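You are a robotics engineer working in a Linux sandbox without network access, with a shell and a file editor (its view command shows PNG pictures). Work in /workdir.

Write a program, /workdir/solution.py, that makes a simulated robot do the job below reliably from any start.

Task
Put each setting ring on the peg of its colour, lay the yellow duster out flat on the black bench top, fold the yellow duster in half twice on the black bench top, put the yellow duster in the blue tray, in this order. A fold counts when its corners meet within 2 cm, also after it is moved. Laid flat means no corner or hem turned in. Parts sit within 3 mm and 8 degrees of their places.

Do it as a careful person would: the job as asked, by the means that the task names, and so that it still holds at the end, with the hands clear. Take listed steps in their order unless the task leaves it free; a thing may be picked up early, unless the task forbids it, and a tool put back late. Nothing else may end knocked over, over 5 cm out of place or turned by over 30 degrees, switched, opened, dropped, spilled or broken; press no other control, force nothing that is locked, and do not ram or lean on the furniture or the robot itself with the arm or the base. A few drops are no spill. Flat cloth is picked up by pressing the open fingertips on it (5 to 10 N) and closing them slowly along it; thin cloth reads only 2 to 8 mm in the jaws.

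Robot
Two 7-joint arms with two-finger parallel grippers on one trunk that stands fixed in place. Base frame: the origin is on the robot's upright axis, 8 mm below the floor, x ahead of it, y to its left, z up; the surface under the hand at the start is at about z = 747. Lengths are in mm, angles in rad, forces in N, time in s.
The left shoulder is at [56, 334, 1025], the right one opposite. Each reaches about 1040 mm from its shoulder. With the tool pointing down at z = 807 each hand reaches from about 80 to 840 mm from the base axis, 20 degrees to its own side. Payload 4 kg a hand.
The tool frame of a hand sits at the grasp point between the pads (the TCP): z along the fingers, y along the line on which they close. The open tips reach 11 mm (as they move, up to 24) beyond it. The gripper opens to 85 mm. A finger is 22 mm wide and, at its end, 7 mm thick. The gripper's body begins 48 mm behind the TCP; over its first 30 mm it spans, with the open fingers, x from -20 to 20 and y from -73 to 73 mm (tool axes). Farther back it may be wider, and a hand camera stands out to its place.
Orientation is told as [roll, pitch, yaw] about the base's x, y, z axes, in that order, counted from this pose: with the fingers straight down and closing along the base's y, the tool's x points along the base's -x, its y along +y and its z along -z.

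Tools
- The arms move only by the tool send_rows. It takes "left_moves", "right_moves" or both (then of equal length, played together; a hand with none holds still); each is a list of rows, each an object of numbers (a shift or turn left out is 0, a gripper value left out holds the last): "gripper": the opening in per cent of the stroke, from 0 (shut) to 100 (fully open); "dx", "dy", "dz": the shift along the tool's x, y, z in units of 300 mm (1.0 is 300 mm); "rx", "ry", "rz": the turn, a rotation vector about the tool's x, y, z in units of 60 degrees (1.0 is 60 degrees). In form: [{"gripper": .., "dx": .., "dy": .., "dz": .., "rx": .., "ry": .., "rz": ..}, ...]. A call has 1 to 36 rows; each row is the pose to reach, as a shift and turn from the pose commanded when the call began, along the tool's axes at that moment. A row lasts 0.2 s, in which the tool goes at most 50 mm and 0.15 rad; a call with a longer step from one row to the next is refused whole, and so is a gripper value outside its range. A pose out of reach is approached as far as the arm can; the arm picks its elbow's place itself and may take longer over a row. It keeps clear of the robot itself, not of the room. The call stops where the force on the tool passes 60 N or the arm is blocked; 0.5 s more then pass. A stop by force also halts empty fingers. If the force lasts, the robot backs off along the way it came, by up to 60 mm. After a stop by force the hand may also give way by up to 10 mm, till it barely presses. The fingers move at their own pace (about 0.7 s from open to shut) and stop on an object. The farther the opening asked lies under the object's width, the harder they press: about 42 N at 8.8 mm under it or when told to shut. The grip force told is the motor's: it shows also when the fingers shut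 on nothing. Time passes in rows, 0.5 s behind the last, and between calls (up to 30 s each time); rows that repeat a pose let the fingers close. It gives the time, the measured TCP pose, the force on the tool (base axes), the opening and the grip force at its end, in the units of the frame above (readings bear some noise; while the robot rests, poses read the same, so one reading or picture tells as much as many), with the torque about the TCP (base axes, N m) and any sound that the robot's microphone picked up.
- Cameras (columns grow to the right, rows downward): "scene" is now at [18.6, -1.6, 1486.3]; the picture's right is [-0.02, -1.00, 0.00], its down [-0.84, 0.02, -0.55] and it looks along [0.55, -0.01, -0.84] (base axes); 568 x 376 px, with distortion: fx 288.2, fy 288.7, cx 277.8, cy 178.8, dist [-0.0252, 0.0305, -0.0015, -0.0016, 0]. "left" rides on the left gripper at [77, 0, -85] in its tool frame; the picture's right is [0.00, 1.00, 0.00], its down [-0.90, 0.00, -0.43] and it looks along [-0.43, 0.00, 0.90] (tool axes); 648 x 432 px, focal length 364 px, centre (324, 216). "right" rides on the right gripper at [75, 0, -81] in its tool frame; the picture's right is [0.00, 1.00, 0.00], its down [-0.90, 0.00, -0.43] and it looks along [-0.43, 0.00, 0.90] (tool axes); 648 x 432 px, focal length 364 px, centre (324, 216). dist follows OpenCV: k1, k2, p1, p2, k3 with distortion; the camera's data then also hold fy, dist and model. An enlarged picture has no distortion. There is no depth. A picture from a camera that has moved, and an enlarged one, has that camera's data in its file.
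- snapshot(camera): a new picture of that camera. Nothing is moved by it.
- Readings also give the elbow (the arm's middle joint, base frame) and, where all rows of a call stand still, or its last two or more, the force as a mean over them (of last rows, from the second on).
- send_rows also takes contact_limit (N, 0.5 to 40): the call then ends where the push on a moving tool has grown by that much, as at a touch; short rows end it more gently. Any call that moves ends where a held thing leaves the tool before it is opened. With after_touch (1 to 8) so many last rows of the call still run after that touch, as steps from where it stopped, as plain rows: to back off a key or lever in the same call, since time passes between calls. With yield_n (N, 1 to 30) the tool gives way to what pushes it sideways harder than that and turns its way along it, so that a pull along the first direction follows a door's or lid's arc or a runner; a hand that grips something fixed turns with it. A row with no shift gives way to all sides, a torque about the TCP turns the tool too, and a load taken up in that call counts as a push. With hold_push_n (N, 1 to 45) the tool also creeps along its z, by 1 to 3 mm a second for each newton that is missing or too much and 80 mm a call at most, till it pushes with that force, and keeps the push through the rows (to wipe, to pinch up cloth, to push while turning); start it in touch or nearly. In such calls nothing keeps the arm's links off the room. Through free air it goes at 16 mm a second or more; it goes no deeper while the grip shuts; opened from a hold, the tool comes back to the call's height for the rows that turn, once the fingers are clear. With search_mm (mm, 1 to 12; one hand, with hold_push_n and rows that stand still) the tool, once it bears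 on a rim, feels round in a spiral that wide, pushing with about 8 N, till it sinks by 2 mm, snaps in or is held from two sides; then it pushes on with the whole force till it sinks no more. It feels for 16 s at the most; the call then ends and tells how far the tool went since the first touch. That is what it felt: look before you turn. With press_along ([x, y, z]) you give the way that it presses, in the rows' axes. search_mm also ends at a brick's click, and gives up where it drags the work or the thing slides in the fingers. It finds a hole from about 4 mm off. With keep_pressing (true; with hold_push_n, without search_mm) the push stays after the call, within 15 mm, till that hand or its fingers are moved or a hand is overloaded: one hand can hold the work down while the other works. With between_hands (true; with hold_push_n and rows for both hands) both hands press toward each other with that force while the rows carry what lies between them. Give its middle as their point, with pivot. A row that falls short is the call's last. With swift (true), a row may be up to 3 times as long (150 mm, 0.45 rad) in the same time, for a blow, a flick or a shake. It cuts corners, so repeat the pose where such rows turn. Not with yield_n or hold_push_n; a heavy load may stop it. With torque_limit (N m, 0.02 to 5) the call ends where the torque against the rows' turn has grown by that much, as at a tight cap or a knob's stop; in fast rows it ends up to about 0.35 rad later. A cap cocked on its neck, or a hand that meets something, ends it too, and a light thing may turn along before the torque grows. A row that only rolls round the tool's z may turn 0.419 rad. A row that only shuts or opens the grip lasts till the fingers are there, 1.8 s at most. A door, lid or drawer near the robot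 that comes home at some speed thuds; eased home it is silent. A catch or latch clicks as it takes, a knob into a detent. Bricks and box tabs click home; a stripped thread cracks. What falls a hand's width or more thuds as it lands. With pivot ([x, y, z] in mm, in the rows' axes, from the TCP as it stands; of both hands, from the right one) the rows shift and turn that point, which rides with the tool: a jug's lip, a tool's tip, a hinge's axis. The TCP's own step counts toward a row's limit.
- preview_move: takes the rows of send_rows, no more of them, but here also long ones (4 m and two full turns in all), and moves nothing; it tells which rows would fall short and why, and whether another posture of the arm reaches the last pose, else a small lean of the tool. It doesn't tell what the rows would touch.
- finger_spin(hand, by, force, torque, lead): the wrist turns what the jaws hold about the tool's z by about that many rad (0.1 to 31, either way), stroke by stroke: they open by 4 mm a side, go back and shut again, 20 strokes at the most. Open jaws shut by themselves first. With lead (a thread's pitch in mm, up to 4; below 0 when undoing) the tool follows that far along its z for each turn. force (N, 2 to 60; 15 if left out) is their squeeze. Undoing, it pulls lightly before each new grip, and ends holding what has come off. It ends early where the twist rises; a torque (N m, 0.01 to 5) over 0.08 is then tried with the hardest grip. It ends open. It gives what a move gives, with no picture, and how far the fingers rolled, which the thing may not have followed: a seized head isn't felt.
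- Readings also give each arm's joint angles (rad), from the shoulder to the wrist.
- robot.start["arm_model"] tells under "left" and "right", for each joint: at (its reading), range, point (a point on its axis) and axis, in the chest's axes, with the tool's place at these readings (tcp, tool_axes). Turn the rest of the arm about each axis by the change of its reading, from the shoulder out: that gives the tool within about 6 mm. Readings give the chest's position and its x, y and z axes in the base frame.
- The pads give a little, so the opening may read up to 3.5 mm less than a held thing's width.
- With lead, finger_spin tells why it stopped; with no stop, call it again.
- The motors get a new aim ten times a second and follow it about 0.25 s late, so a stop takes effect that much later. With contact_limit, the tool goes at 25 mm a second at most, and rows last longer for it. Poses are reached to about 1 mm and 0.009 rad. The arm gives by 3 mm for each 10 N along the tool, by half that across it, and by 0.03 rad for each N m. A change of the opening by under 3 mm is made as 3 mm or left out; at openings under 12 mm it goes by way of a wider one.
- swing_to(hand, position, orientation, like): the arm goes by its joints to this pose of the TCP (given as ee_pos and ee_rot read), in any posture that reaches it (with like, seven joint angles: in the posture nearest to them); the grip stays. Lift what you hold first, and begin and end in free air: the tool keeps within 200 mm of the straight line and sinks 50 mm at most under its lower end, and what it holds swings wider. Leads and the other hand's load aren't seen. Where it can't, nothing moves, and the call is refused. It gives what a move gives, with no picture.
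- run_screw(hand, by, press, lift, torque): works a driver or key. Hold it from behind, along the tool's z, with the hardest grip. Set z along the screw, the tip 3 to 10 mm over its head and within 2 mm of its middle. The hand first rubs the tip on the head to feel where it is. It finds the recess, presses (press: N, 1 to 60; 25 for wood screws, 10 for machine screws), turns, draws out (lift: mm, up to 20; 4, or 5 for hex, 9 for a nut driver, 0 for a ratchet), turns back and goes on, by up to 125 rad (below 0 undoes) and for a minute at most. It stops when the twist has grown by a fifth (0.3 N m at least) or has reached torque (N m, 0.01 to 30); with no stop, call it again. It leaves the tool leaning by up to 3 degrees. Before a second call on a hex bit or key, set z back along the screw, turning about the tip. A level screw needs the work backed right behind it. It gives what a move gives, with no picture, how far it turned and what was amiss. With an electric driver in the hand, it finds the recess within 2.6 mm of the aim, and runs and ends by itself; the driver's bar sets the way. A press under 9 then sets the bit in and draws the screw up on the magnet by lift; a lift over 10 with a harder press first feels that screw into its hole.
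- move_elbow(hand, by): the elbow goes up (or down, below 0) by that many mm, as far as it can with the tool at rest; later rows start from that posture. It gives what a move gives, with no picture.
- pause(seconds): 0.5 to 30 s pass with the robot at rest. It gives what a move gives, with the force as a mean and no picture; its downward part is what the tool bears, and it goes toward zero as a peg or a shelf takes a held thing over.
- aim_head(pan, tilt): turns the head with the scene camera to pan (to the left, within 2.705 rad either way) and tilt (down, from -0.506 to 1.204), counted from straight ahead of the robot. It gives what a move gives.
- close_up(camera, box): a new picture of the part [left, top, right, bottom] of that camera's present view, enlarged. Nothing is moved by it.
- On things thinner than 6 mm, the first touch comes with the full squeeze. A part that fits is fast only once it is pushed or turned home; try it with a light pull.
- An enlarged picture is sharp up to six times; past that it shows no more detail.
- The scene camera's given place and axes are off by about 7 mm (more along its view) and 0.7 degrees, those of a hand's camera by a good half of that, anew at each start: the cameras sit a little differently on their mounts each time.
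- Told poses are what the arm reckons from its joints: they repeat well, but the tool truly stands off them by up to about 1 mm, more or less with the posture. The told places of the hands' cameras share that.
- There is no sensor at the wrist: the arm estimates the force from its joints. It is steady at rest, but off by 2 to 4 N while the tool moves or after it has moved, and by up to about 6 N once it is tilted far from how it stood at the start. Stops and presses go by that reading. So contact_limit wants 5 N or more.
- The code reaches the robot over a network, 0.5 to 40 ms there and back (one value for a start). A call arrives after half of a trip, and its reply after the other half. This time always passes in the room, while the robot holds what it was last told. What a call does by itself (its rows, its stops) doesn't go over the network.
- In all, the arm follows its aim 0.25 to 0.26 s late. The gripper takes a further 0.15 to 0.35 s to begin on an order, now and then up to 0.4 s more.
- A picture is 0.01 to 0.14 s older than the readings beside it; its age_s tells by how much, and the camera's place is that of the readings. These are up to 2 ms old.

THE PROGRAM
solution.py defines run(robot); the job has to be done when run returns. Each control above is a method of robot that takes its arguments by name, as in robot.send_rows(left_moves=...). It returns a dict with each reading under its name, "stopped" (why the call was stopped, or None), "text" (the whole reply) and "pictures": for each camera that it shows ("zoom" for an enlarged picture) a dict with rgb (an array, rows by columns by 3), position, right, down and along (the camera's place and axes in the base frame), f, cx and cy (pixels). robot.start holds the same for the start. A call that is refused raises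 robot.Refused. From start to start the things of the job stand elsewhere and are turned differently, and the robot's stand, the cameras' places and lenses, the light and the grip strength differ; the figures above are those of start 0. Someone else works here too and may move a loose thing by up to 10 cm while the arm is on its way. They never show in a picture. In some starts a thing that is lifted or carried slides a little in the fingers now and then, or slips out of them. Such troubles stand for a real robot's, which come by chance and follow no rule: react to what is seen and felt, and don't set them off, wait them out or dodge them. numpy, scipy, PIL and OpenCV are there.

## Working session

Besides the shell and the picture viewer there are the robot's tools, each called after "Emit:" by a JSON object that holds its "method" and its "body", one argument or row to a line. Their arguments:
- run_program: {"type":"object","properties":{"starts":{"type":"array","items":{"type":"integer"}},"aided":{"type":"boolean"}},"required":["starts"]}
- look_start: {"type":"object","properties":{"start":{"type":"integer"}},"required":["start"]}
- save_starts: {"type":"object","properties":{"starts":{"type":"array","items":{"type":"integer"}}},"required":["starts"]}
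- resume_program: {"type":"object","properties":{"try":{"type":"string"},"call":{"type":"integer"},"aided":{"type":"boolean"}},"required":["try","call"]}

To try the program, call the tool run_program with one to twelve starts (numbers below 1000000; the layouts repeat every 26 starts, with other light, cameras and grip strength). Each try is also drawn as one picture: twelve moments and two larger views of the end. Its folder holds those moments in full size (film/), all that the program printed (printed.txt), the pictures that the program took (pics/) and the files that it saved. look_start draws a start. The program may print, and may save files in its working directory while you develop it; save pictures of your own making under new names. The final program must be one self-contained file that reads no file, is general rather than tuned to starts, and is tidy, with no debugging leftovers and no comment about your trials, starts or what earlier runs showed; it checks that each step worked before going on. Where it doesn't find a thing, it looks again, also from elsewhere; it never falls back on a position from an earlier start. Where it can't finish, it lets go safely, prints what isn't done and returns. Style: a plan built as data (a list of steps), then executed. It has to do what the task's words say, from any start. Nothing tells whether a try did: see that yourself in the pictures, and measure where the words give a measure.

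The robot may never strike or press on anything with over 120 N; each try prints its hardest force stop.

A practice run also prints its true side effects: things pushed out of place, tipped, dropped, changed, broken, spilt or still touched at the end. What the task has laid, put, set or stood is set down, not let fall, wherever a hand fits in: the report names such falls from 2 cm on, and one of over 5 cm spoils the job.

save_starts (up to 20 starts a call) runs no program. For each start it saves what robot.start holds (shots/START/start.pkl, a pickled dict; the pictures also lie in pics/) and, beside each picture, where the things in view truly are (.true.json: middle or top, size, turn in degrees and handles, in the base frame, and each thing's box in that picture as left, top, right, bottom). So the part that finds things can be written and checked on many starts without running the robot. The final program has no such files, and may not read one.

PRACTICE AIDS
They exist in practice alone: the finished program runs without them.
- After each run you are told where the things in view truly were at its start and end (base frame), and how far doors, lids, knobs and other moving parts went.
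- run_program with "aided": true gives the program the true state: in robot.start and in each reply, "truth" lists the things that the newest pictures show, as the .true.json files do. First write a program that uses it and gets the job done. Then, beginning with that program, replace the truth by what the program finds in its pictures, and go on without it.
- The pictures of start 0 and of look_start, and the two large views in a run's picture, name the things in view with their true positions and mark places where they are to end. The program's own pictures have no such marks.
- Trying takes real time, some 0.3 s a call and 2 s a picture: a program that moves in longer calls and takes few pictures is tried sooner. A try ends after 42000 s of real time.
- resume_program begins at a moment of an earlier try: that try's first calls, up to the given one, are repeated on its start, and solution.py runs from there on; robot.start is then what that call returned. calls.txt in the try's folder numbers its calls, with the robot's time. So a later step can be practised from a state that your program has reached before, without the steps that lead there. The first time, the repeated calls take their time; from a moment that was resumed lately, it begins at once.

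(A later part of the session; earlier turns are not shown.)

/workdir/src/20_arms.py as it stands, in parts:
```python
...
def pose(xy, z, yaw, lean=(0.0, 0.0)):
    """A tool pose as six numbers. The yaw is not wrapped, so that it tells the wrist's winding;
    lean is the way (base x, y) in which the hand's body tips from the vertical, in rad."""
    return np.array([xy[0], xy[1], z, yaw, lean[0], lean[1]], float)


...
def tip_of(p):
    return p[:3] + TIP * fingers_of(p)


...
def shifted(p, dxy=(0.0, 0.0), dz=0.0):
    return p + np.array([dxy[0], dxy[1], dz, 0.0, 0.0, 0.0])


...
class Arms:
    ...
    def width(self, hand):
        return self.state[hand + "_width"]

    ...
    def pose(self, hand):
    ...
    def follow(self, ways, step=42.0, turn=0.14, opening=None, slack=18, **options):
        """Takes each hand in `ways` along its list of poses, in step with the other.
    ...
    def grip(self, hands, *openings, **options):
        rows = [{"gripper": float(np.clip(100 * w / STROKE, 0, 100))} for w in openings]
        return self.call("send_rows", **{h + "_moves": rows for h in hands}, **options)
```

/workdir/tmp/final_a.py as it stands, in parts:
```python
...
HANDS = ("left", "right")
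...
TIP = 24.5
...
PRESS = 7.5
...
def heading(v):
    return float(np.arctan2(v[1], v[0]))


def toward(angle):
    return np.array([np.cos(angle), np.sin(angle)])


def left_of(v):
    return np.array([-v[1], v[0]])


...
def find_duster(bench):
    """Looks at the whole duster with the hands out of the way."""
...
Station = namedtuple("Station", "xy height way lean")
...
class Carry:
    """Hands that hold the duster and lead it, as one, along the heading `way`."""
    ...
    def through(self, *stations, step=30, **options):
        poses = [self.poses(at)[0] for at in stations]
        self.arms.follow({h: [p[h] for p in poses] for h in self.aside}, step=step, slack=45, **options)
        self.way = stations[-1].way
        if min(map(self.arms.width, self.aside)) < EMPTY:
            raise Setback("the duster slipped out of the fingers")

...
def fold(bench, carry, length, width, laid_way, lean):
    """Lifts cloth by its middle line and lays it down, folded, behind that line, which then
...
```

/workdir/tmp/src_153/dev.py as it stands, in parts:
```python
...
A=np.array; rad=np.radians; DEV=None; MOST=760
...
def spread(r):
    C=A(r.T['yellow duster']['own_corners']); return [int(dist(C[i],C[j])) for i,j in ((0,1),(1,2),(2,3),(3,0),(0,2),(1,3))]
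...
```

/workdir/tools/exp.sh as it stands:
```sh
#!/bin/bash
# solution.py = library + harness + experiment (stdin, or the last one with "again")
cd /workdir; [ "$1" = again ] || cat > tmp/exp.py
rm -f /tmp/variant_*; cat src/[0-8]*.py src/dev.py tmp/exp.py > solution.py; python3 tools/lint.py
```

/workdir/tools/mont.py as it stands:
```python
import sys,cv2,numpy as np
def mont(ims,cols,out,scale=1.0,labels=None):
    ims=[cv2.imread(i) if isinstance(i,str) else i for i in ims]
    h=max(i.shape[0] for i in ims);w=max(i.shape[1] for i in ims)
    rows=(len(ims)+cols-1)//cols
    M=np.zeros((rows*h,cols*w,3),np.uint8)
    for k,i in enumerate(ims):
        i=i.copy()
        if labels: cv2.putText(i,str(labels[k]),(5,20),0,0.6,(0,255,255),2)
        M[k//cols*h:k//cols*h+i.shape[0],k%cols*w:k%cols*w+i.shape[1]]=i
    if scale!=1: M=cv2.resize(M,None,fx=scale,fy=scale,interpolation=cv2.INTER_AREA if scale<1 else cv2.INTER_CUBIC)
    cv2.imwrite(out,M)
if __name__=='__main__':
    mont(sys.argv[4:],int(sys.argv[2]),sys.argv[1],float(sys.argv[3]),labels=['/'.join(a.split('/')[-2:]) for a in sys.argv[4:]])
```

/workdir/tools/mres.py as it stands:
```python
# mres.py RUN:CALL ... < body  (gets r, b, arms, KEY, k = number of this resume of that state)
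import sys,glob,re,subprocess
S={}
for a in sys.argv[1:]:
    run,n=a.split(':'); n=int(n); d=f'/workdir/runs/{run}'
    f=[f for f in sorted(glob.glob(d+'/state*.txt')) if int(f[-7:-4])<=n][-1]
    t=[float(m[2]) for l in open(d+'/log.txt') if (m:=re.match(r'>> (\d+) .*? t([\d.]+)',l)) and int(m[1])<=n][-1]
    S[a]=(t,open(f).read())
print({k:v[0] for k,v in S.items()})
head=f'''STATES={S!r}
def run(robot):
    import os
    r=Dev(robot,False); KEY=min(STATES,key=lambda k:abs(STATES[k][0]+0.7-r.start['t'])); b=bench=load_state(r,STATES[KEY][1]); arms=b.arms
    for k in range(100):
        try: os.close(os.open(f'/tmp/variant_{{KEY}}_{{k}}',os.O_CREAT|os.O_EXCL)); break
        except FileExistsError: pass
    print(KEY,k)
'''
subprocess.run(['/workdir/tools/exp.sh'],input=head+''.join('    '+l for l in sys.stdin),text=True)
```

View /workdir/tmp/a.png

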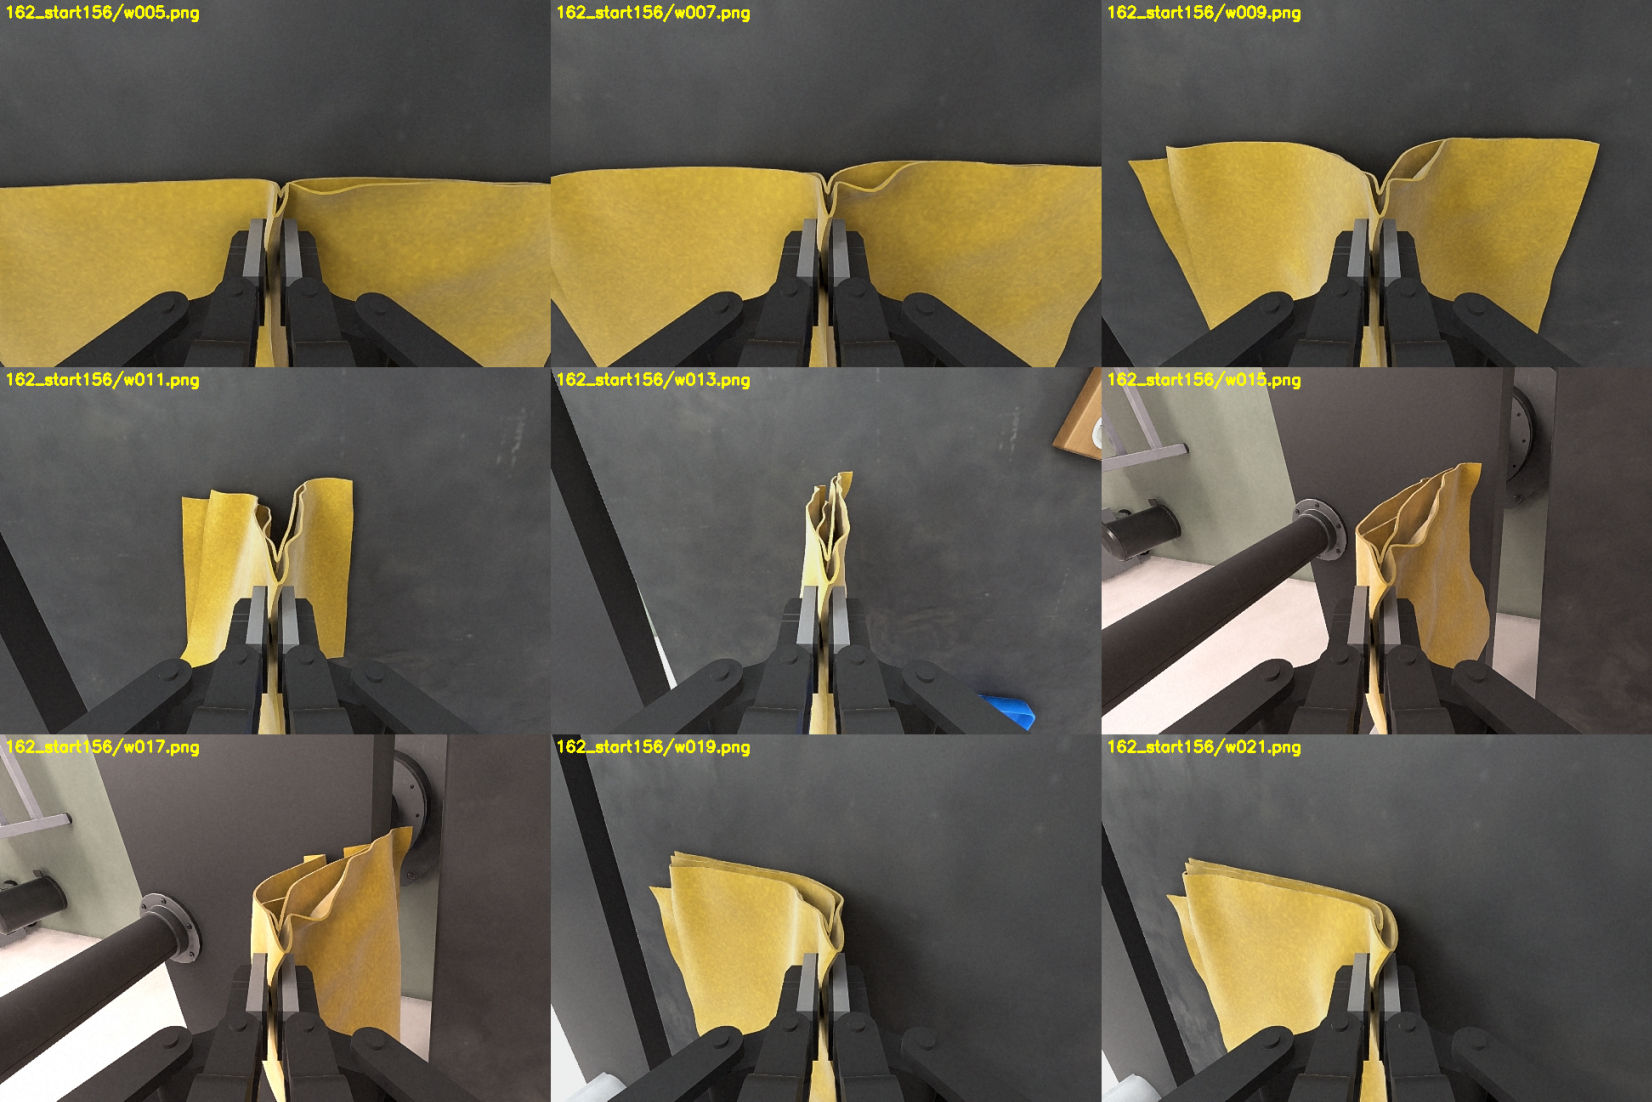

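```bash
cd /workdir && export PYTHONPATH=$PYTHONPATH:tools && python3 tools/mres.py 153_start156:232 153_start158:278 149_start143:243 <<'E'
W=lambda: [arms.width(h) for h in HANDS]
way=heading(tip_of(arms.pose('left'))[:2]-tip_of(arms.pose('right'))[:2])-np.pi/2
def C(): return A(r.T['yellow duster']['own_corners'])[:,:2]@A([toward(way),left_of(toward(way))]).T
C0=C(); print(np.round(C0-C0.mean(0)).astype(int).tolist())
def note(t):
    o=r.close_up(camera='left',box=[204,170,444,330]); cv2.imwrite(f'w{r.n:03d}.png',o['pictures']['zoom']['rgb'][:,:,::-1])
    print(t,W(),np.round(C()-C0)[:,0].astype(int).tolist())
for g in ((68,59,50),(41,32),(23,14),(0,0,0)):
    arms.grip(HANDS, *g, hold_push_n=PRESS); note(g[-1])
carry=Carry(b,HANDS,way)
for h in (10,40):
    carry.through(Station(carry.start,h,way,0)); note(h)
print(spread(r))
E
```

```text
{'153_start156:232': 425.6, '153_start158:278': 511.4, '149_start143:243': 462.1}
```

Emit:
{"method": "resume_program", "body": {
  "try": "153_start156",
  "call": 232,
  "aided": true
}}

```text
start 156: the program ran to its end; ended at 438 s after 15 calls; force stops 0; side effects: gc cloth is still touched; picture: runs/163_start156/film.png
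truly, at the start (base frame, mm): wooden peg stand middle [696.0, 267.0, 761.0], turned 75.0 degrees; white-banded setting ring middle [662.0, 454.0, 749.0], turned 118.0 degrees; blue-banded setting ring middle [471.0, 411.0, 749.0], turned -167.0 degrees; green-banded setting ring middle [348.0, 120.0, 749.0], turned -132.0 degrees; red-banded setting ring middle [406.0, 462.0, 749.0], turned -8.0 degrees; yellow duster middle [745.0, -39.0, 764.0], its own corners [[665.0, 9.0, 743.0], [665.0, -128.0, 743.0], [812.0, -10.0, 768.0], [707.0, 97.0, 743.0]], 23% lying open; black bench top top [636.0, -14.0, 742.0], turned -86.0 degrees; tray top [559.0, -272.0, 746.0], turned -99.0 degrees; blue tray middle [559.0, -272.0, 754.0], turned -99.0 degrees
truly, at the end (base frame, mm): wooden peg stand middle [694.0, 265.0, 761.0], turned 75.0 degrees; green-banded setting ring middle [699.0, 285.0, 767.0], turned -59.0 degrees; red-banded setting ring middle [715.0, 342.0, 767.0], turned 1.0 degrees; yellow duster middle [422.0, 70.0, 756.0], its own corners [[558.0, 154.0, 755.0], [561.0, 152.0, 743.0], [276.0, 150.0, 746.0], [290.0, 152.0, 746.0]], 40% lying open; tray top [559.0, -272.0, 746.0], turned -99.0 degrees; blue tray middle [559.0, -272.0, 754.0], turned -99.0 degrees
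153_start156:232 0
[[176, 3], [177, 1], [-181, -3], [-172, 0]]
50 [49.9, 50.4] [-3, -4, 5, 5]
32 [31.7, 32.3] [-13, -13, 14, 14]
14 [14.1, 13.6] [-21, -21, 23, 25]
0 [4.0, 4.5] [-27, -25, 31, 35]
10 [4.0, 4.5] [-29, -28, 31, 34]
40 [4.0, 4.5] [-41, -39, 34, 39]
[12, 285, 14, 268, 282, 271]
```

Emit:
{"method": "resume_program", "body": {
  "try": "153_start158",
  "call": 278,
  "aided": true
}}

```text
start 158: the program ran to its end; ended at 520 s after 15 calls; force stops 0; side effects: gc cloth is still touched; picture: runs/164_start158/film.png
truly, at the start (base frame, mm): wooden peg stand middle [708.0, 314.0, 761.0], turned 77.0 degrees; white-banded setting ring middle [381.0, 311.0, 749.0], turned 66.0 degrees; blue-banded setting ring middle [580.0, 163.0, 749.0], turned 99.0 degrees; green-banded setting ring middle [480.0, 262.0, 749.0], turned 164.0 degrees; red-banded setting ring middle [471.0, 157.0, 749.0], turned 156.0 degrees; yellow duster middle [744.0, 46.0, 766.0], its own corners [[683.0, 96.0, 746.0], [650.0, -27.0, 743.0], [785.0, 75.0, 815.0], [795.0, 161.0, 743.0]], 22% lying open; black bench top top [672.0, -27.0, 742.0], turned -86.0 degrees; tray top [607.0, -284.0, 746.0], turned -85.0 degrees; blue tray middle [607.0, -284.0, 755.0], turned -85.0 degrees
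truly, at the end (base frame, mm): wooden peg stand middle [708.0, 313.0, 761.0], turned 77.0 degrees; white-banded setting ring middle [689.0, 230.0, 767.0], turned 102.0 degrees; blue-banded setting ring middle [701.0, 279.0, 767.0], turned -166.0 degrees; green-banded setting ring middle [712.0, 332.0, 767.0], turned -152.0 degrees; red-banded setting ring middle [726.0, 391.0, 767.0], turned -146.0 degrees; yellow duster middle [465.0, 36.0, 758.0], its own corners [[319.0, 110.0, 747.0], [324.0, 103.0, 745.0], [601.0, 116.0, 743.0], [592.0, 130.0, 743.0]], 39% lying open; tray top [607.0, -284.0, 746.0], turned -85.0 degrees; blue tray middle [607.0, -284.0, 755.0], turned -85.0 degrees
153_start158:278 0
[[-179, 8], [-174, 0], [180, -12], [174, 5]]
50 [49.5, 49.9] [10, 10, -8, -9]
32 [30.8, 30.8] [21, 21, -18, -19]
14 [11.7, 11.2] [29, 29, -26, -28]
0 [3.5, 3.5] [32, 31, -26, -29]
10 [3.5, 3.5] [32, 31, -26, -27]
40 [3.5, 3.5] [44, 43, -34, -36]
[8, 277, 16, 273, 282, 269]
```

```bash
cd /workdir && python3 tools/mont.py tmp/a.png 4 0.55 $(ls runs/163_start156/w*.png | tail -4) $(ls runs/164_start158/w*.png | tail -4); grep -n "def grip" -A14 src/20_arms.py; grep '>> .* send' runs/163_start156/log.txt | cut -c1-200
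```

```text
219:    def grip(self, hands, *openings, **options):
220-        rows = [{"gripper": float(np.clip(100 * w / STROKE, 0, 100))} for w in openings]
221-        return self.call("send_rows", **{h + "_moves": rows for h in hands}, **options)
222-
>> 4 send_ 3 12s t426.6 | l [425.0, 128.5, 765.2] y-91 F[2.35, 0.82, 5.89] w49.9 e186 j-1.9 | r [424.6, 10.3, 764.4] y89 F[0.5, -0.64, 6.88] w50.4 e-103 j-2.1
>> 6 send_ 2 12s t428.8 | l [425.1, 128.4, 767.8] y-91 F[1.88, 1.22, 8.42] w31.7 e186 j-1.9 | r [424.1, 9.8, 766.9] y89 F[1.29, 0.59, 8.94] w32.3 e-104 j-2.1
>> 8 send_ 2 10s t430.4 | l [426.0, 128.1, 768.7] y-91 F[2.42, 2.02, 7.61] w14.1 e187 j-1.9 | r [423.8, 9.7, 768.0] y89 F[0.77, -0.36, 8.21] w13.6 e-104 j-2.1
>> 10 send_ 3 44s t436.4 | l [425.7, 128.4, 768.7] y-91 F[2.87, 0.84, 7.17] w4.0 e187 j-1.9 | r [424.1, 9.7, 767.9] y89 F[0.79, -0.8, 7.53] w4.5 e-105 j-2.1
>> 12 send_ 1 6s t437.3 | l [423.7, 128.4, 772.4] y-91 F[3.2, 0.4, 0.3] w4.0 e186 j-1.9 | r [423.8, 8.8, 772.2] y90 F[1.7, -0.6, 0.4] w4.5 e-106 j-2.1
>> 14 send_ 2 5s t438.3 | l [426.1, 128.9, 806.3] y-91 F[1.3, 0.9, 0.2] w4.0 e197 j-1.9 | r [424.0, 9.6, 806.2] y89 F[0.3, 0.6, 1.1] w4.5 e-115 j-2.2
```

View /workdir/tmp/a.png

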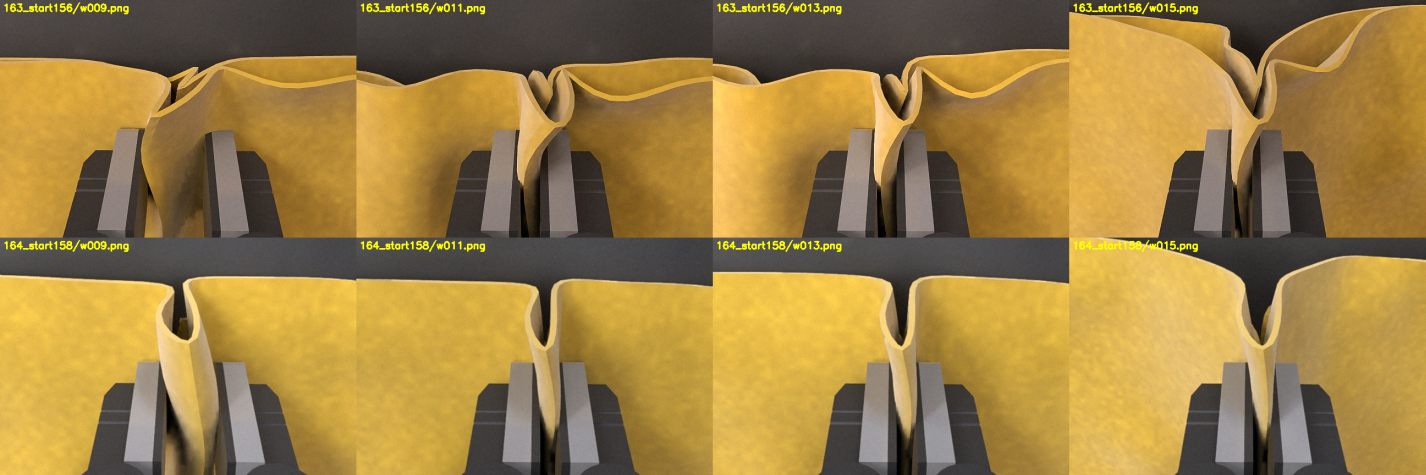

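```bash
cd /workdir && export PYTHONPATH=$PYTHONPATH:tools && grep -n "def rise" -A5 src/20_arms.py && python3 tools/mres.py 153_start156:232 153_start158:278 149_start143:243 <<'E'
W=lambda: [arms.width(h) for h in HANDS]
way=heading(tip_of(arms.pose('left'))[:2]-tip_of(arms.pose('right'))[:2])-np.pi/2
def C(): return A(r.T['yellow duster']['own_corners'])[:,:2]@A([toward(way),left_of(toward(way))]).T
C0=C()
def note(t):
    o=r.close_up(camera='left',box=[204,170,444,330]); cv2.imwrite(f'w{r.n:03d}.png',o['pictures']['zoom']['rgb'][:,:,::-1])
    print(t,W(),np.round(C()-C0)[:,0].astype(int).tolist())
for span in (42,34):
    arms.follow({h:[shifted(arms.pose(h),dz=b.z+TIP+6-arms.pose(h)[2])] for h in HANDS})
    arms.grip(HANDS,span); arms.grip(HANDS,span,span,span,span,hold_push_n=PRESS); note('open')
    arms.grip(HANDS,*np.arange(span,12,-9),0,0,0, hold_push_n=PRESS); note('shut')
carry=Carry(b,HANDS,way)
carry.through(Station(carry.start,40,way,0)); note(40)
fold(b,carry,b.duster_side/2,b.duster_side/2,heading(b.front[1]),0.5); find_duster(b)
print(spread(r))
E
```

```text
216:    def rise(self, hands, by, **options):
217-        return self.follow({h: [shifted(self.pose(h), dz=by)] for h in hands}, **options)
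218-
219-    def grip(self, hands, *openings, **options):
220-        rows = [{"gripper": float(np.clip(100 * w / STROKE, 0, 100))} for w in openings]
221-        return self.call("send_rows", **{h + "_moves": rows for h in hands}, **options)
{'153_start156:232': 425.6, '153_start158:278': 511.4, '149_start143:243': 462.1}
```

Emit:
{"method": "resume_program", "body": {
  "try": "153_start156",
  "call": 232,
  "aided": true
}}

```text
start 156: the program ran to its end; ended at 463 s after 23 calls; force stops 0; side effects: none; picture: runs/165_start156/film.png
truly, at the start (base frame, mm): wooden peg stand middle [696.0, 267.0, 761.0], turned 75.0 degrees; white-banded setting ring middle [662.0, 454.0, 749.0], turned 118.0 degrees; blue-banded setting ring middle [471.0, 411.0, 749.0], turned -167.0 degrees; green-banded setting ring middle [348.0, 120.0, 749.0], turned -132.0 degrees; red-banded setting ring middle [406.0, 462.0, 749.0], turned -8.0 degrees; yellow duster middle [745.0, -39.0, 764.0], its own corners [[665.0, 9.0, 743.0], [665.0, -128.0, 743.0], [812.0, -10.0, 768.0], [707.0, 97.0, 743.0]], 23% lying open; black bench top top [636.0, -14.0, 742.0], turned -86.0 degrees; tray top [559.0, -272.0, 746.0], turned -99.0 degrees; blue tray middle [559.0, -272.0, 754.0], turned -99.0 degrees
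truly, at the end (base frame, mm): wooden peg stand middle [694.0, 265.0, 761.0], turned 75.0 degrees; white-banded setting ring middle [671.0, 183.0, 767.0], turned -96.0 degrees; blue-banded setting ring middle [685.0, 231.0, 767.0], turned -140.0 degrees; green-banded setting ring middle [699.0, 285.0, 767.0], turned -59.0 degrees; red-banded setting ring middle [715.0, 342.0, 767.0], turned 1.0 degrees; yellow duster middle [370.0, 15.0, 750.0], its own corners [[298.0, 121.0, 743.0], [249.0, 3.0, 743.0], [253.0, 6.0, 745.0], [290.0, 99.0, 743.0]], 28% lying open; black bench top top [636.0, -14.0, 742.0], turned -86.0 degrees; tray top [559.0, -272.0, 746.0], turned -99.0 degrees; blue tray middle [559.0, -272.0, 754.0], turned -99.0 degrees; orange rubber stop middle [480.0, 702.0, 750.0], turned -86.0 degrees; brass thumb nut middle [347.0, 744.0, 750.0], turned -86.0 degrees
153_start156:232 0
open [41.9, 41.6] [0, 0, 0, 0]
shut [2.4, 5.6] [-17, -10, 13, 17]
open [34.4, 33.9] [-13, -6, 3, 8]
shut [5.1, 4.8] [-21, -11, 4, 17]
40 [2.4, 4.8] [-27, -16, 11, 23]
[127, 5, 100, 23, 123, 104]
```

Emit:
{"method": "resume_program", "body": {
  "try": "153_start158",
  "call": 278,
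  "aided": true
}}

```text
start 158: the program ran to its end; ended at 554 s after 23 calls; force stops 0; side effects: none; picture: runs/166_start158/film.png
truly, at the start (base frame, mm): wooden peg stand middle [708.0, 314.0, 761.0], turned 77.0 degrees; white-banded setting ring middle [381.0, 311.0, 749.0], turned 66.0 degrees; blue-banded setting ring middle [580.0, 163.0, 749.0], turned 99.0 degrees; green-banded setting ring middle [480.0, 262.0, 749.0], turned 164.0 degrees; red-banded setting ring middle [471.0, 157.0, 749.0], turned 156.0 degrees; yellow duster middle [744.0, 46.0, 766.0], its own corners [[683.0, 96.0, 746.0], [650.0, -27.0, 743.0], [785.0, 75.0, 815.0], [795.0, 161.0, 743.0]], 22% lying open; black bench top top [672.0, -27.0, 742.0], turned -86.0 degrees; tray top [607.0, -284.0, 746.0], turned -85.0 degrees; blue tray middle [607.0, -284.0, 755.0], turned -85.0 degrees
truly, at the end (base frame, mm): wooden peg stand middle [708.0, 313.0, 761.0], turned 77.0 degrees; white-banded setting ring middle [689.0, 230.0, 767.0], turned 102.0 degrees; blue-banded setting ring middle [701.0, 279.0, 767.0], turned -166.0 degrees; green-banded setting ring middle [712.0, 332.0, 767.0], turned -152.0 degrees; red-banded setting ring middle [726.0, 391.0, 767.0], turned -146.0 degrees; yellow duster middle [438.0, 43.0, 747.0], its own corners [[344.0, 130.0, 746.0], [340.0, 111.0, 750.0], [342.0, 100.0, 745.0], [351.0, 115.0, 744.0]], 27% lying open; black bench top top [672.0, -27.0, 742.0], turned -86.0 degrees; tray top [607.0, -284.0, 746.0], turned -85.0 degrees; blue tray middle [607.0, -284.0, 755.0], turned -85.0 degrees; brass thumb nut middle [374.0, 727.0, 750.0], turned -86.0 degrees; orange rubber stop middle [507.0,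 687.0, 751.0], turned -86.0 degrees
153_start158:278 0
open [42.9, 32.8] [-1, 0, -2, -1]
shut [4.8, 3.3] [18, 12, -21, -26]
open [34.1, 34.1] [11, 6, -6, -10]
shut [5.9, 3.5] [24, 18, -18, -23]
40 [4.0, 3.5] [29, 24, -35, -40]
[19, 12, 17, 16, 30, 13]
```

```bash
cd /workdir && export PYTHONPATH=$PYTHONPATH:tools && python3 tools/mres.py 153_start156:232 153_start158:278 149_start143:243 <<'E'
W=lambda: [arms.width(h) for h in HANDS]
way=heading(tip_of(arms.pose('left'))[:2]-tip_of(arms.pose('right'))[:2])-np.pi/2
def C(): return A(r.T['yellow duster']['own_corners'])[:,:2]@A([toward(way),left_of(toward(way))]).T
C0=C()
def note(t):
    o=r.close_up(camera='left',box=[204,170,444,330]); cv2.imwrite(f'w{r.n:03d}.png',o['pictures']['zoom']['rgb'][:,:,::-1])
    print(t,W(),np.round(C()-C0)[:,0].astype(int).tolist())
span,P=((68,9),(68,7.5))[k]
o=arms.grip(HANDS,*[span]*8,hold_push_n=P); print([o[h+'_contact_force'][2] for h in HANDS])
arms.grip(HANDS,*np.arange(span,12,-6),hold_push_n=P); note('14')
arms.grip(HANDS,0,0,0, hold_push_n=P); note('shut')
carry=Carry(b,HANDS,way)
carry.through(Station(carry.start,40,way,0)); note(40)
fold(b,carry,b.duster_side/2,b.duster_side/2,heading(b.front[1]),0.5); find_duster(b)
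print(spread(r))
E
```

```text
{'153_start156:232': 425.6, '153_start158:278': 511.4, '149_start143:243': 462.1}
```

Emit:
{"method": "resume_program", "body": {
  "try": "153_start156",
  "call": 232,
  "aided": true
}}

```text
start 156: the program ran to its end; ended at 454 s after 16 calls; force stops 0; side effects: none; picture: runs/167_start156/film.png
truly, at the start (base frame, mm): wooden peg stand middle [696.0, 267.0, 761.0], turned 75.0 degrees; white-banded setting ring middle [662.0, 454.0, 749.0], turned 118.0 degrees; blue-banded setting ring middle [471.0, 411.0, 749.0], turned -167.0 degrees; green-banded setting ring middle [348.0, 120.0, 749.0], turned -132.0 degrees; red-banded setting ring middle [406.0, 462.0, 749.0], turned -8.0 degrees; yellow duster middle [745.0, -39.0, 764.0], its own corners [[665.0, 9.0, 743.0], [665.0, -128.0, 743.0], [812.0, -10.0, 768.0], [707.0, 97.0, 743.0]], 23% lying open; black bench top top [636.0, -14.0, 742.0], turned -86.0 degrees; tray top [559.0, -272.0, 746.0], turned -99.0 degrees; blue tray middle [559.0, -272.0, 754.0], turned -99.0 degrees
truly, at the end (base frame, mm): wooden peg stand middle [694.0, 265.0, 761.0], turned 75.0 degrees; white-banded setting ring middle [671.0, 183.0, 767.0], turned -96.0 degrees; blue-banded setting ring middle [685.0, 231.0, 767.0], turned -140.0 degrees; green-banded setting ring middle [699.0, 285.0, 767.0], turned -59.0 degrees; red-banded setting ring middle [715.0, 342.0, 767.0], turned 1.0 degrees; yellow duster middle [389.0, 30.0, 746.0], its own corners [[307.0, 117.0, 743.0], [304.0, 112.0, 745.0], [275.0, 82.0, 746.0], [303.0, 105.0, 749.0]], 27% lying open; black bench top top [636.0, -14.0, 742.0], turned -86.0 degrees; tray top [559.0,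 -272.0, 746.0], turned -99.0 degrees; blue tray middle [559.0, -272.0, 754.0], turned -99.0 degrees; orange rubber stop middle [480.0, 702.0, 750.0], turned -86.0 degrees; brass thumb nut middle [347.0, 744.0, 750.0], turned -86.0 degrees
153_start156:232 0
[9.1, 9.2]
14 [25.9, 18.9] [-20, -18, 20, 23]
shut [4.0, 4.8] [-24, -22, 21, 35]
40 [4.0, 4.8] [-40, -37, 26, 39]
[6, 41, 36, 14, 47, 8]
```

Emit:
{"method": "resume_program", "body": {
  "try": "153_start158",
  "call": 278,
  "aided": true
}}

```text
start 158: the program ran to its end; ended at 542 s after 16 calls; force stops 0; side effects: none; picture: runs/168_start158/film.png
truly, at the start (base frame, mm): wooden peg stand middle [708.0, 314.0, 761.0], turned 77.0 degrees; white-banded setting ring middle [381.0, 311.0, 749.0], turned 66.0 degrees; blue-banded setting ring middle [580.0, 163.0, 749.0], turned 99.0 degrees; green-banded setting ring middle [480.0, 262.0, 749.0], turned 164.0 degrees; red-banded setting ring middle [471.0, 157.0, 749.0], turned 156.0 degrees; yellow duster middle [744.0, 46.0, 766.0], its own corners [[683.0, 96.0, 746.0], [650.0, -27.0, 743.0], [785.0, 75.0, 815.0], [795.0, 161.0, 743.0]], 22% lying open; black bench top top [672.0, -27.0, 742.0], turned -86.0 degrees; tray top [607.0, -284.0, 746.0], turned -85.0 degrees; blue tray middle [607.0, -284.0, 755.0], turned -85.0 degrees
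truly, at the end (base frame, mm): wooden peg stand middle [708.0, 313.0, 761.0], turned 77.0 degrees; white-banded setting ring middle [689.0, 230.0, 767.0], turned 102.0 degrees; blue-banded setting ring middle [701.0, 279.0, 767.0], turned -166.0 degrees; green-banded setting ring middle [712.0, 332.0, 767.0], turned -152.0 degrees; red-banded setting ring middle [726.0, 391.0, 767.0], turned -146.0 degrees; yellow duster middle [447.0, 49.0, 747.0], its own corners [[357.0, 134.0, 746.0], [355.0, 120.0, 748.0], [344.0, 106.0, 746.0], [360.0, 126.0, 746.0]], 26% lying open; black bench top top [672.0, -27.0, 742.0], turned -86.0 degrees; tray top [607.0, -284.0, 746.0], turned -85.0 degrees; blue tray middle [607.0, -284.0, 755.0], turned -85.0 degrees; brass thumb nut middle [374.0, 727.0, 750.0], turned -86.0 degrees
153_start158:278 0
[9.2, 9.1]
14 [12.8, 12.8] [30, 30, -25, -26]
shut [4.4, 5.9] [32, 31, -25, -28]
40 [4.0, 3.3] [43, 42, -32, -35]
[14, 17, 25, 8, 30, 8]
```

```bash
cd /workdir && ls runs | tail -3 && python3 tools/mont.py tmp/a.png 4 0.55 runs/167_start156/w*.png runs/167_start156/v*.png runs/168_start158/w*.png runs/168_start158/v*.png; grep '>> .* send' runs/167_start156/log.txt | cut -c1-200 | head -4
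```

```text
166_start158
167_start156
168_start158
>> 4 send_ 8 13s t427.1 | l [424.6, 128.9, 760.9] y-91 F[2.48, 1.78, 7.01] w68.5 e184 j-1.9 | r [424.1, 9.7, 759.8] y90 F[0.8, -0.74, 7.93] w69.6 e-102 j-2.1
>> 5 send_ 10 27s t432.0 | l [425.9, 127.9, 768.6] y-91 F[2.18, 0.94, 10.14] w25.9 e187 j-1.9 | r [423.9, 9.7, 768.0] y90 F[1.11, 0.0, 10.38] w18.9 e-105 j-2.1 stopped in row 9 (left hand): the held t
>> 7 send_ 3 46s t438.0 | l [428.2, 127.2, 768.5] y-91 F[2.65, 0.48, 9.13] w4.0 e187 j-1.9 | r [424.7, 10.5, 767.8] y90 F[1.8, -0.35, 8.84] w4.8 e-106 j-2.1
>> 9 send_ 2 8s t439.0 | l [425.0, 127.9, 803.2] y-91 F[2.7, 1.4, 0.4] w4.0 e197 j-1.9 | r [425.2, 9.7, 801.4] y90 F[1.5, 1.0, 0.5] w4.8 e-114 j-2.2
```

View /workdir/tmp/a.png

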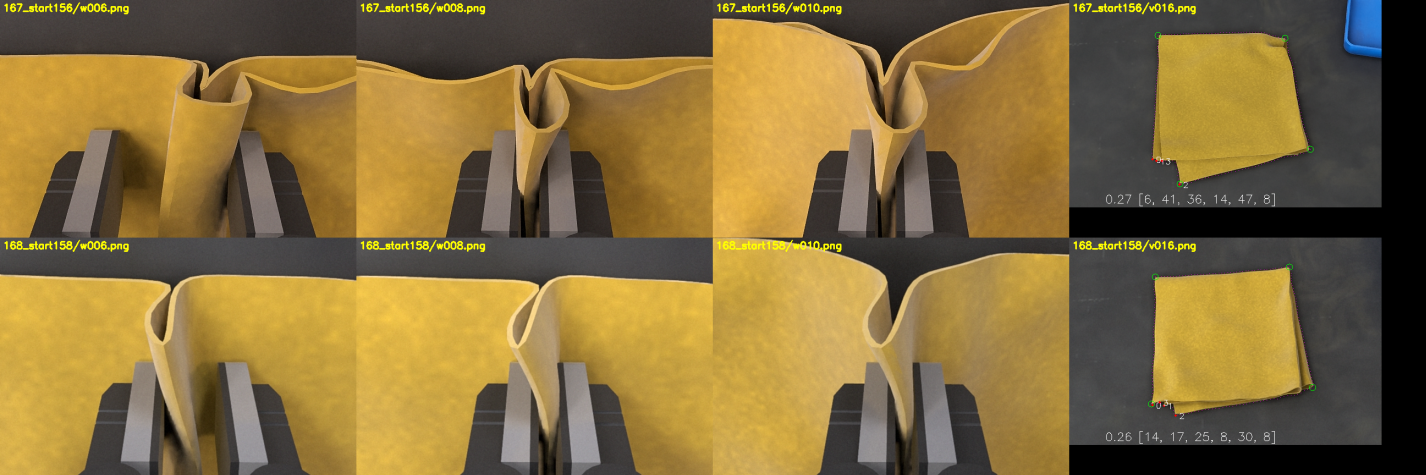

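```bash
cd /workdir && grep -h "stopped in row" runs/167_start156/log.txt | cut -c150-400; grep -H -A1 "held t" runs/14[39]_*/log.txt runs/153_*/log.txt | sed -E 's/\[[-0-9., ]+\] y[-0-9]+ F\[[-0-9., ]+\]//g; s/ e-?[0-9]+ j[-0-9.]+//g; s/runs\///; s/.log.txt//' | grep -v '^--' | cut -c1-150 | head -60; grep -n "def call" -A26 src/20_arms.py
```

```text
-105 j-2.1 stopped in row 9 (left hand): the held thing left the tool; the commanded pose is now the measured one
143_start131:>> 63 send_ 17 1s t99.5 | l  w19.6 stopped in row 5 (left hand): the held thing left the tool; the commanded pose is now the measured one
143_start131:#63 SETBACK stopped in row 5 (left hand): the held thing left the tool; the commanded pose is now the measured one
143_start131->> 64 send_ 8 2s t101.6 | l  w19.6
143_start132:>> 95 send_ 12 1s t147.9 | l  w21.3 stopped in row 4 (left hand): the held thing left the tool; the commanded pose is now the measured on
143_start132:#95 SETBACK stopped in row 4 (left hand): the held thing left the tool; the commanded pose is now the measured one
143_start132->> 96 send_ 10 2s t150.4 | l  w21.3
143_start132:>> 203 send_ 23 7s t338.8 | l  w2.9 | r  w0.0 stopped in row 3 (right hand): the held thing left the tool; the commanded pose is now the 
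143_start132:#203 SETBACK stopped in row 3 (right hand): the held thing left the tool; the commanded pose is now the measured one
143_start132->> 204 send_ 15 12s t342.3 | r  w34.0
143_start132:>> 307 send_ 28 9s t565.0 | l  w6.5 | r  w0.0 stopped in row 8 (right hand): the held thing left the tool; the commanded pose is now the 
143_start132-#307 SETBACK the duster slipped out of the fingers
143_start133:>> 78 send_ 11 2s t128.5 | l  w19.6 stopped in row 7 (left hand): the held thing left the tool; the commanded pose is now the measured on
143_start133:#78 SETBACK stopped in row 7 (left hand): the held thing left the tool; the commanded pose is now the measured one
143_start133->> 79 send_ 11 2s t131.2 | l  w19.6
143_start133:>> 141 send_ 4 7s t217.5 | l  w2.3 | r  w0.5 stopped in row 4 (right hand): the held thing left the tool; the commanded pose is now the m
143_start133:#141 SETBACK stopped in row 4 (right hand): the held thing left the tool; the commanded pose is now the measured one
143_start133->> 142 send_ 15 15s t221.3 | r  w34.5
143_start133:>> 281 send_ 29 10s t527.7 | l  w3.7 | r  w0.0 stopped in row 10 (right hand): the held thing left the tool; the commanded pose is now th
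143_start133-#281 SETBACK the duster slipped out of the fingers
143_start133:>> 793 send_ 8 7s t1809.1 | l  w2.3 | r  w0.0 stopped in row 7 (right hand): the held thing left the tool; the commanded pose is now the 
143_start133-#793 SETBACK the duster slipped out of the fingers
143_start134:>> 798 send_ 32 23s t1802.4 | l  w0.0 | r  w2.5 stopped in row 29 (left hand): the held thing left the tool; the commanded pose is now th
143_start134:#798 SETBACK stopped in row 29 (left hand): the held thing left the tool; the commanded pose is now the measured one
143_start134->> 799 send_ 16 11s t1806.1 | l  w33.9
143_start139:>> 50 send_ 12 2s t81.7 | l  w15.2 stopped in row 9 (left hand): the held thing left the tool; the commanded pose is now the measured one
143_start139-#50 slide [ 0.3  0.5 11.6] [-1.   1.5  6.1]
149_start133:>> 61 send_ 11 2s t101.8 | l  w19.6 stopped in row 8 (left hand): the held thing left the tool; the commanded pose is now the measured on
149_start133:#61 SETBACK stopped in row 8 (left hand): the held thing left the tool; the commanded pose is now the measured one
149_start133->> 62 send_ 11 2s t104.5 | l  w19.6
149_start143:>> 320 send_ 36 8s t679.1 | l  w0.0 | r  w2.8 stopped in row 8 (left hand): the held thing left the tool; the commanded pose is now the m
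149_start143-#320 SETBACK the duster slipped out of the fingers
149_start161:>> 133 send_ 31 14s t225.3 | l  w0.3 | r  w2.5 stopped in row 18 (left hand): the held thing left the tool; the commanded pose is now the
149_start161:#133 SETBACK stopped in row 18 (left hand): the held thing left the tool; the commanded pose is now the measured one
149_start161->> 134 send_ 14 10s t229.3 | l  w34.4
153_start156:>> 273 send_ 28 24s t544.6 | l  w2.9 | r  w0.3 stopped in row 21 (right hand): the held thing left the tool; the commanded pose is now th
153_start156-#273 SETBACK the duster slipped out of the fingers
153_start156:>> 288 send_ 36 11s t589.1 | l  w0.0 | r  w2.4 stopped in row 11 (left hand): the held thing left the tool; the commanded pose is now the
153_start156-#288 SETBACK the duster slipped out of the fingers
153_start156:>> 303 send_ 30 11s t634.0 | l  w3.2 | r  w0.0 stopped in row 11 (right hand): the held thing left the tool; the commanded pose is now th
153_start156-#303 SETBACK the duster slipped out of the fingers
153_start156:>> 664 send_ 36 34s t1432.8 | l  w1.9 | r  w0.0 stopped in row 36 (right hand): the held thing left the tool; the commanded pose is now t
153_start156-#664 SETBACK the duster slipped out of the fingers
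153_start157:>> 73 send_ 13 1s t117.7 | l  w21.6 stopped in row 5 (left hand): the held thing left the tool; the commanded pose is now the measured on
153_start157:#73 SETBACK stopped in row 5 (left hand): the held thing left the tool; the commanded pose is now the measured one
153_start157->> 74 send_ 12 2s t120.7 | l  w21.6
153_start159:>> 165 send_ 22 26s t311.3 | l  w4.0 | r  w0.0 stopped in row 21 (right hand): the held thing left the tool; the commanded pose is now th
153_start159-#165 SETBACK the duster slipped out of the fingers
153_start159:>> 301 send_ 23 7s t686.5 | l  w2.9 | r  w0.0 stopped in row 6 (right hand): the held thing left the tool; the commanded pose is now the 
153_start159-#301 SETBACK the duster slipped out of the fingers
153_start163:>> 114 send_ 7 2s t169.8 | l  w27.9 stopped in row 5 (left hand): the held thing left the tool; the commanded pose is now the measured on
153_start163:#114 SETBACK stopped in row 5 (left hand): the held thing left the tool; the commanded pose is now the measured one
153_start163->> 115 send_ 11 2s t172.5 | l  w27.9
153_start164:>> 140 send_ 15 22s t257.8 | l  w2.6 | r  w3.5 stopped in row 15 (right hand): the held thing left the tool; the commanded pose is now th
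153_start164:#140 SETBACK stopped in row 15 (right hand): the held thing left the tool; the commanded pose is now the measured one
153_start164->> 141 send_ 29 29s t264.3 | l  w2.6 | r  w0.0
153_start164:>> 271 send_ 12 12s t637.7 | l  w3.8 | r  w0.0 stopped in row 12 (right hand): the held thing left the tool; the commanded pose is now th
153_start164-#271 SETBACK the duster slipped out of the fingers
153_start164:>> 288 send_ 6 22s t680.2 | l  w20.5 | r  w19.2 stopped in row 3 (left hand): the held thing left the tool; the commanded pose is now the
153_start164->> 289 send_ 3 53s t690.9 | l  w3.8 | r  w1.9
153_start164:>> 470 send_ 28 10s t1076.1 | l  w2.9 | r  w0.3 stopped in row 10 (right hand): the held thing left the tool; the commanded pose is now t
124:    def call(self, control, **arguments):
125-        try:
126-            self.state = getattr(self.robot, control)(**arguments)
127-        except self.robot.Refused as refusal:
128-            raise Setback(f"{control} was refused: {refusal}")
129-        return self.state
130-
131-    def position(self, hand):
132-        return np.array(self.state[hand + "_ee_pos"], float)
133-
134-    def axes(self, hand):
135-        return Rotation.from_euler("xyz", self.state[hand + "_ee_rot"]).as_matrix() @ FINGERS_DOWN
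136-
137-    def width(self, hand):
138-        return self.state[hand + "_width"]
139-
140-    def squeezes(self, hand):
141-        return self.state[hand + "_finger_force"] > 8
142-
143-    def holds(self, hand):
144-        return self.width(hand) >= EMPTY and (self.width(hand) < 11 or self.squeezes(hand))
145-
146-    def pose(self, hand):
147-        place, axes = self.position(hand), self.axes(hand)
148-        back = -axes[:, 2]
149-        lean = unit(back[:2]) * np.arccos(np.clip(back[2], -1, 1))
150-        upright = Rotation.from_rotvec([lean[1], -lean[0], 0.0]).as_matrix() @ axes
```

```bash
cd /workdir && cat > tools/f2m.py <<'E'
import re,glob,sys,numpy as np
rows=[]
for f in sorted(glob.glob('runs/[12][0-9][0-9]_*/log.txt')):
    if int(f[5:8])<int(sys.argv[1]): continue
    L=open(f).read().split('\n')
    for i,l in enumerate(L):
        if l.endswith('STEP fold the duster in half again'):
            j=i+1
            while j<len(L) and ' STEP ' not in L[j]: j+=1
            B=L[i:j]; T=[x for x in B if ' TRUE ' in x]; M=[x for x in B if '  meet ' in x]
            if not M or len(T)<2: continue
            def gaps(t):
                C=np.array(eval(t[t.index('[['):])); D=C[:,None]-C; return round(np.linalg.norm(D,axis=2).max()),round(np.linalg.norm(D[...,:2],axis=2).max())
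            k=j+1
            while k<len(L) and 'STEP lay' not in L[k]: k+=1
            E=[x for x in L[j:k] if ' TRUE ' in x]; ME=[x for x in L[j:k] if '  meet ' in x]
            S=any('SETBACK' in x for x in B)
            rows.append((gaps(T[-1]),f[5:-8],M[-1],'SET' if S else (gaps(E[-1]),ME[-1].split()[-1] if ME else '') if E else ''))
for r in sorted(rows): print(*r)
E
python3 tools/f2m.py 149
```

```text
(8, 5) 153_start159 #676   meet 6.59 5.78 ((9, 6), '8.76')
(8, 8) 153_start157 #336   meet 7.11 7.56 ((14, 14), '16.47')
(9, 6) 149_start133 #205   meet 7.09 4.74 ((15, 15), '15.09')
(9, 9) 153_start158 #516   meet 7.08 4.74 ((9, 9), '9.43')
(9, 9) 153_start160 #223   meet 7.72 2.07 ((7, 6), '6.95')
(9, 9) 153_start165 #231   meet 6.83 0.81 ((9, 9), '4.31')
(9, 9) 153_start166 #216   meet 7.41 5.3 ((8, 7), '8.05')
(10, 7) 149_start140 #224   meet 6.0 1.29 ((9, 8), '9.77')
(10, 8) 149_start144 #215   meet 9.14 1.63 ((9, 9), '11.49')
(10, 9) 149_start132 #191   meet 8.32 2.07 ((10, 9), '4.88')
(10, 9) 149_start162 #214   meet 11.29 1.63 ((11, 11), '10.06')
(10, 10) 149_start145 #244   meet 8.87 1.63 ((8, 7), '12.66')
(11, 11) 153_start167 #186   meet 8.68 5.86 ((11, 10), '11.41')
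(12, 10) 149_start141 #192   meet 8.66 7.56 ((18, 17), '20.42')
(13, 10) 153_start160 #450   meet 12.86 2.44 ((10, 7), '11.67')
(13, 12) 149_start134 #264   meet 9.65 2.71 ((16, 13), '10.85')
(15, 8) 149_start142 #203   meet 7.64 1.63 ((17, 8), '6.32')
(15, 11) 153_start169 #266   meet 5.3 7.5 ((21, 19), '22.4')
(15, 15) 153_start169 #409   meet 9.67 0.81 ((13, 10), '11.85')
(16, 13) 153_start167 #650   meet 7.42 5.86 ((20, 15), '13.04')
(16, 15) 153_start171 #258   meet 10.17 2.07 ((14, 14), '4.02')
(16, 16) 149_start131 #312   meet 6.69 6.71 ((22, 21), '19.53')
(16, 16) 153_start163 #404   meet 10.41 7.5 ((20, 19), '14.56')
(18, 17) 153_start156 #521   meet 8.43 4.91 ((56, 56), '14.95')
(20, 7) 153_start157 #659   meet 8.05 1.63 ((21, 8), '4.64')
(20, 18) 153_start159 #504   meet 13.43 8.7 ((16, 14), '11.56')
(20, 19) 153_start163 #259   meet 11.2 7.56 ((26, 25), '23.57')
(23, 21) 149_start161 #348   meet 14.87 15.57 ((21, 17), '17.25')
(26, 25) 153_start166 #496   meet 6.53 1.63 ((28, 27), '6.56')
(27, 27) 153_start167 #425   meet 20.56 16.76 SET
(29, 24) 149_start143 #452   meet 18.54 18.4 SET
(29, 29) 149_start143 #251   meet 20.66 17.26 SET
(32, 31) 153_start164 #726   meet 19.92 16.47 SET
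(34, 34) 153_start158 #285   meet 19.45 16.68 SET
(36, 35) 153_start164 #435   meet 19.35 16.1 SET
(44, 40) 153_start166 #360   meet 29.11 22.42 SET
(51, 51) 153_start156 #239   meet 29.44 13.24 SET
```

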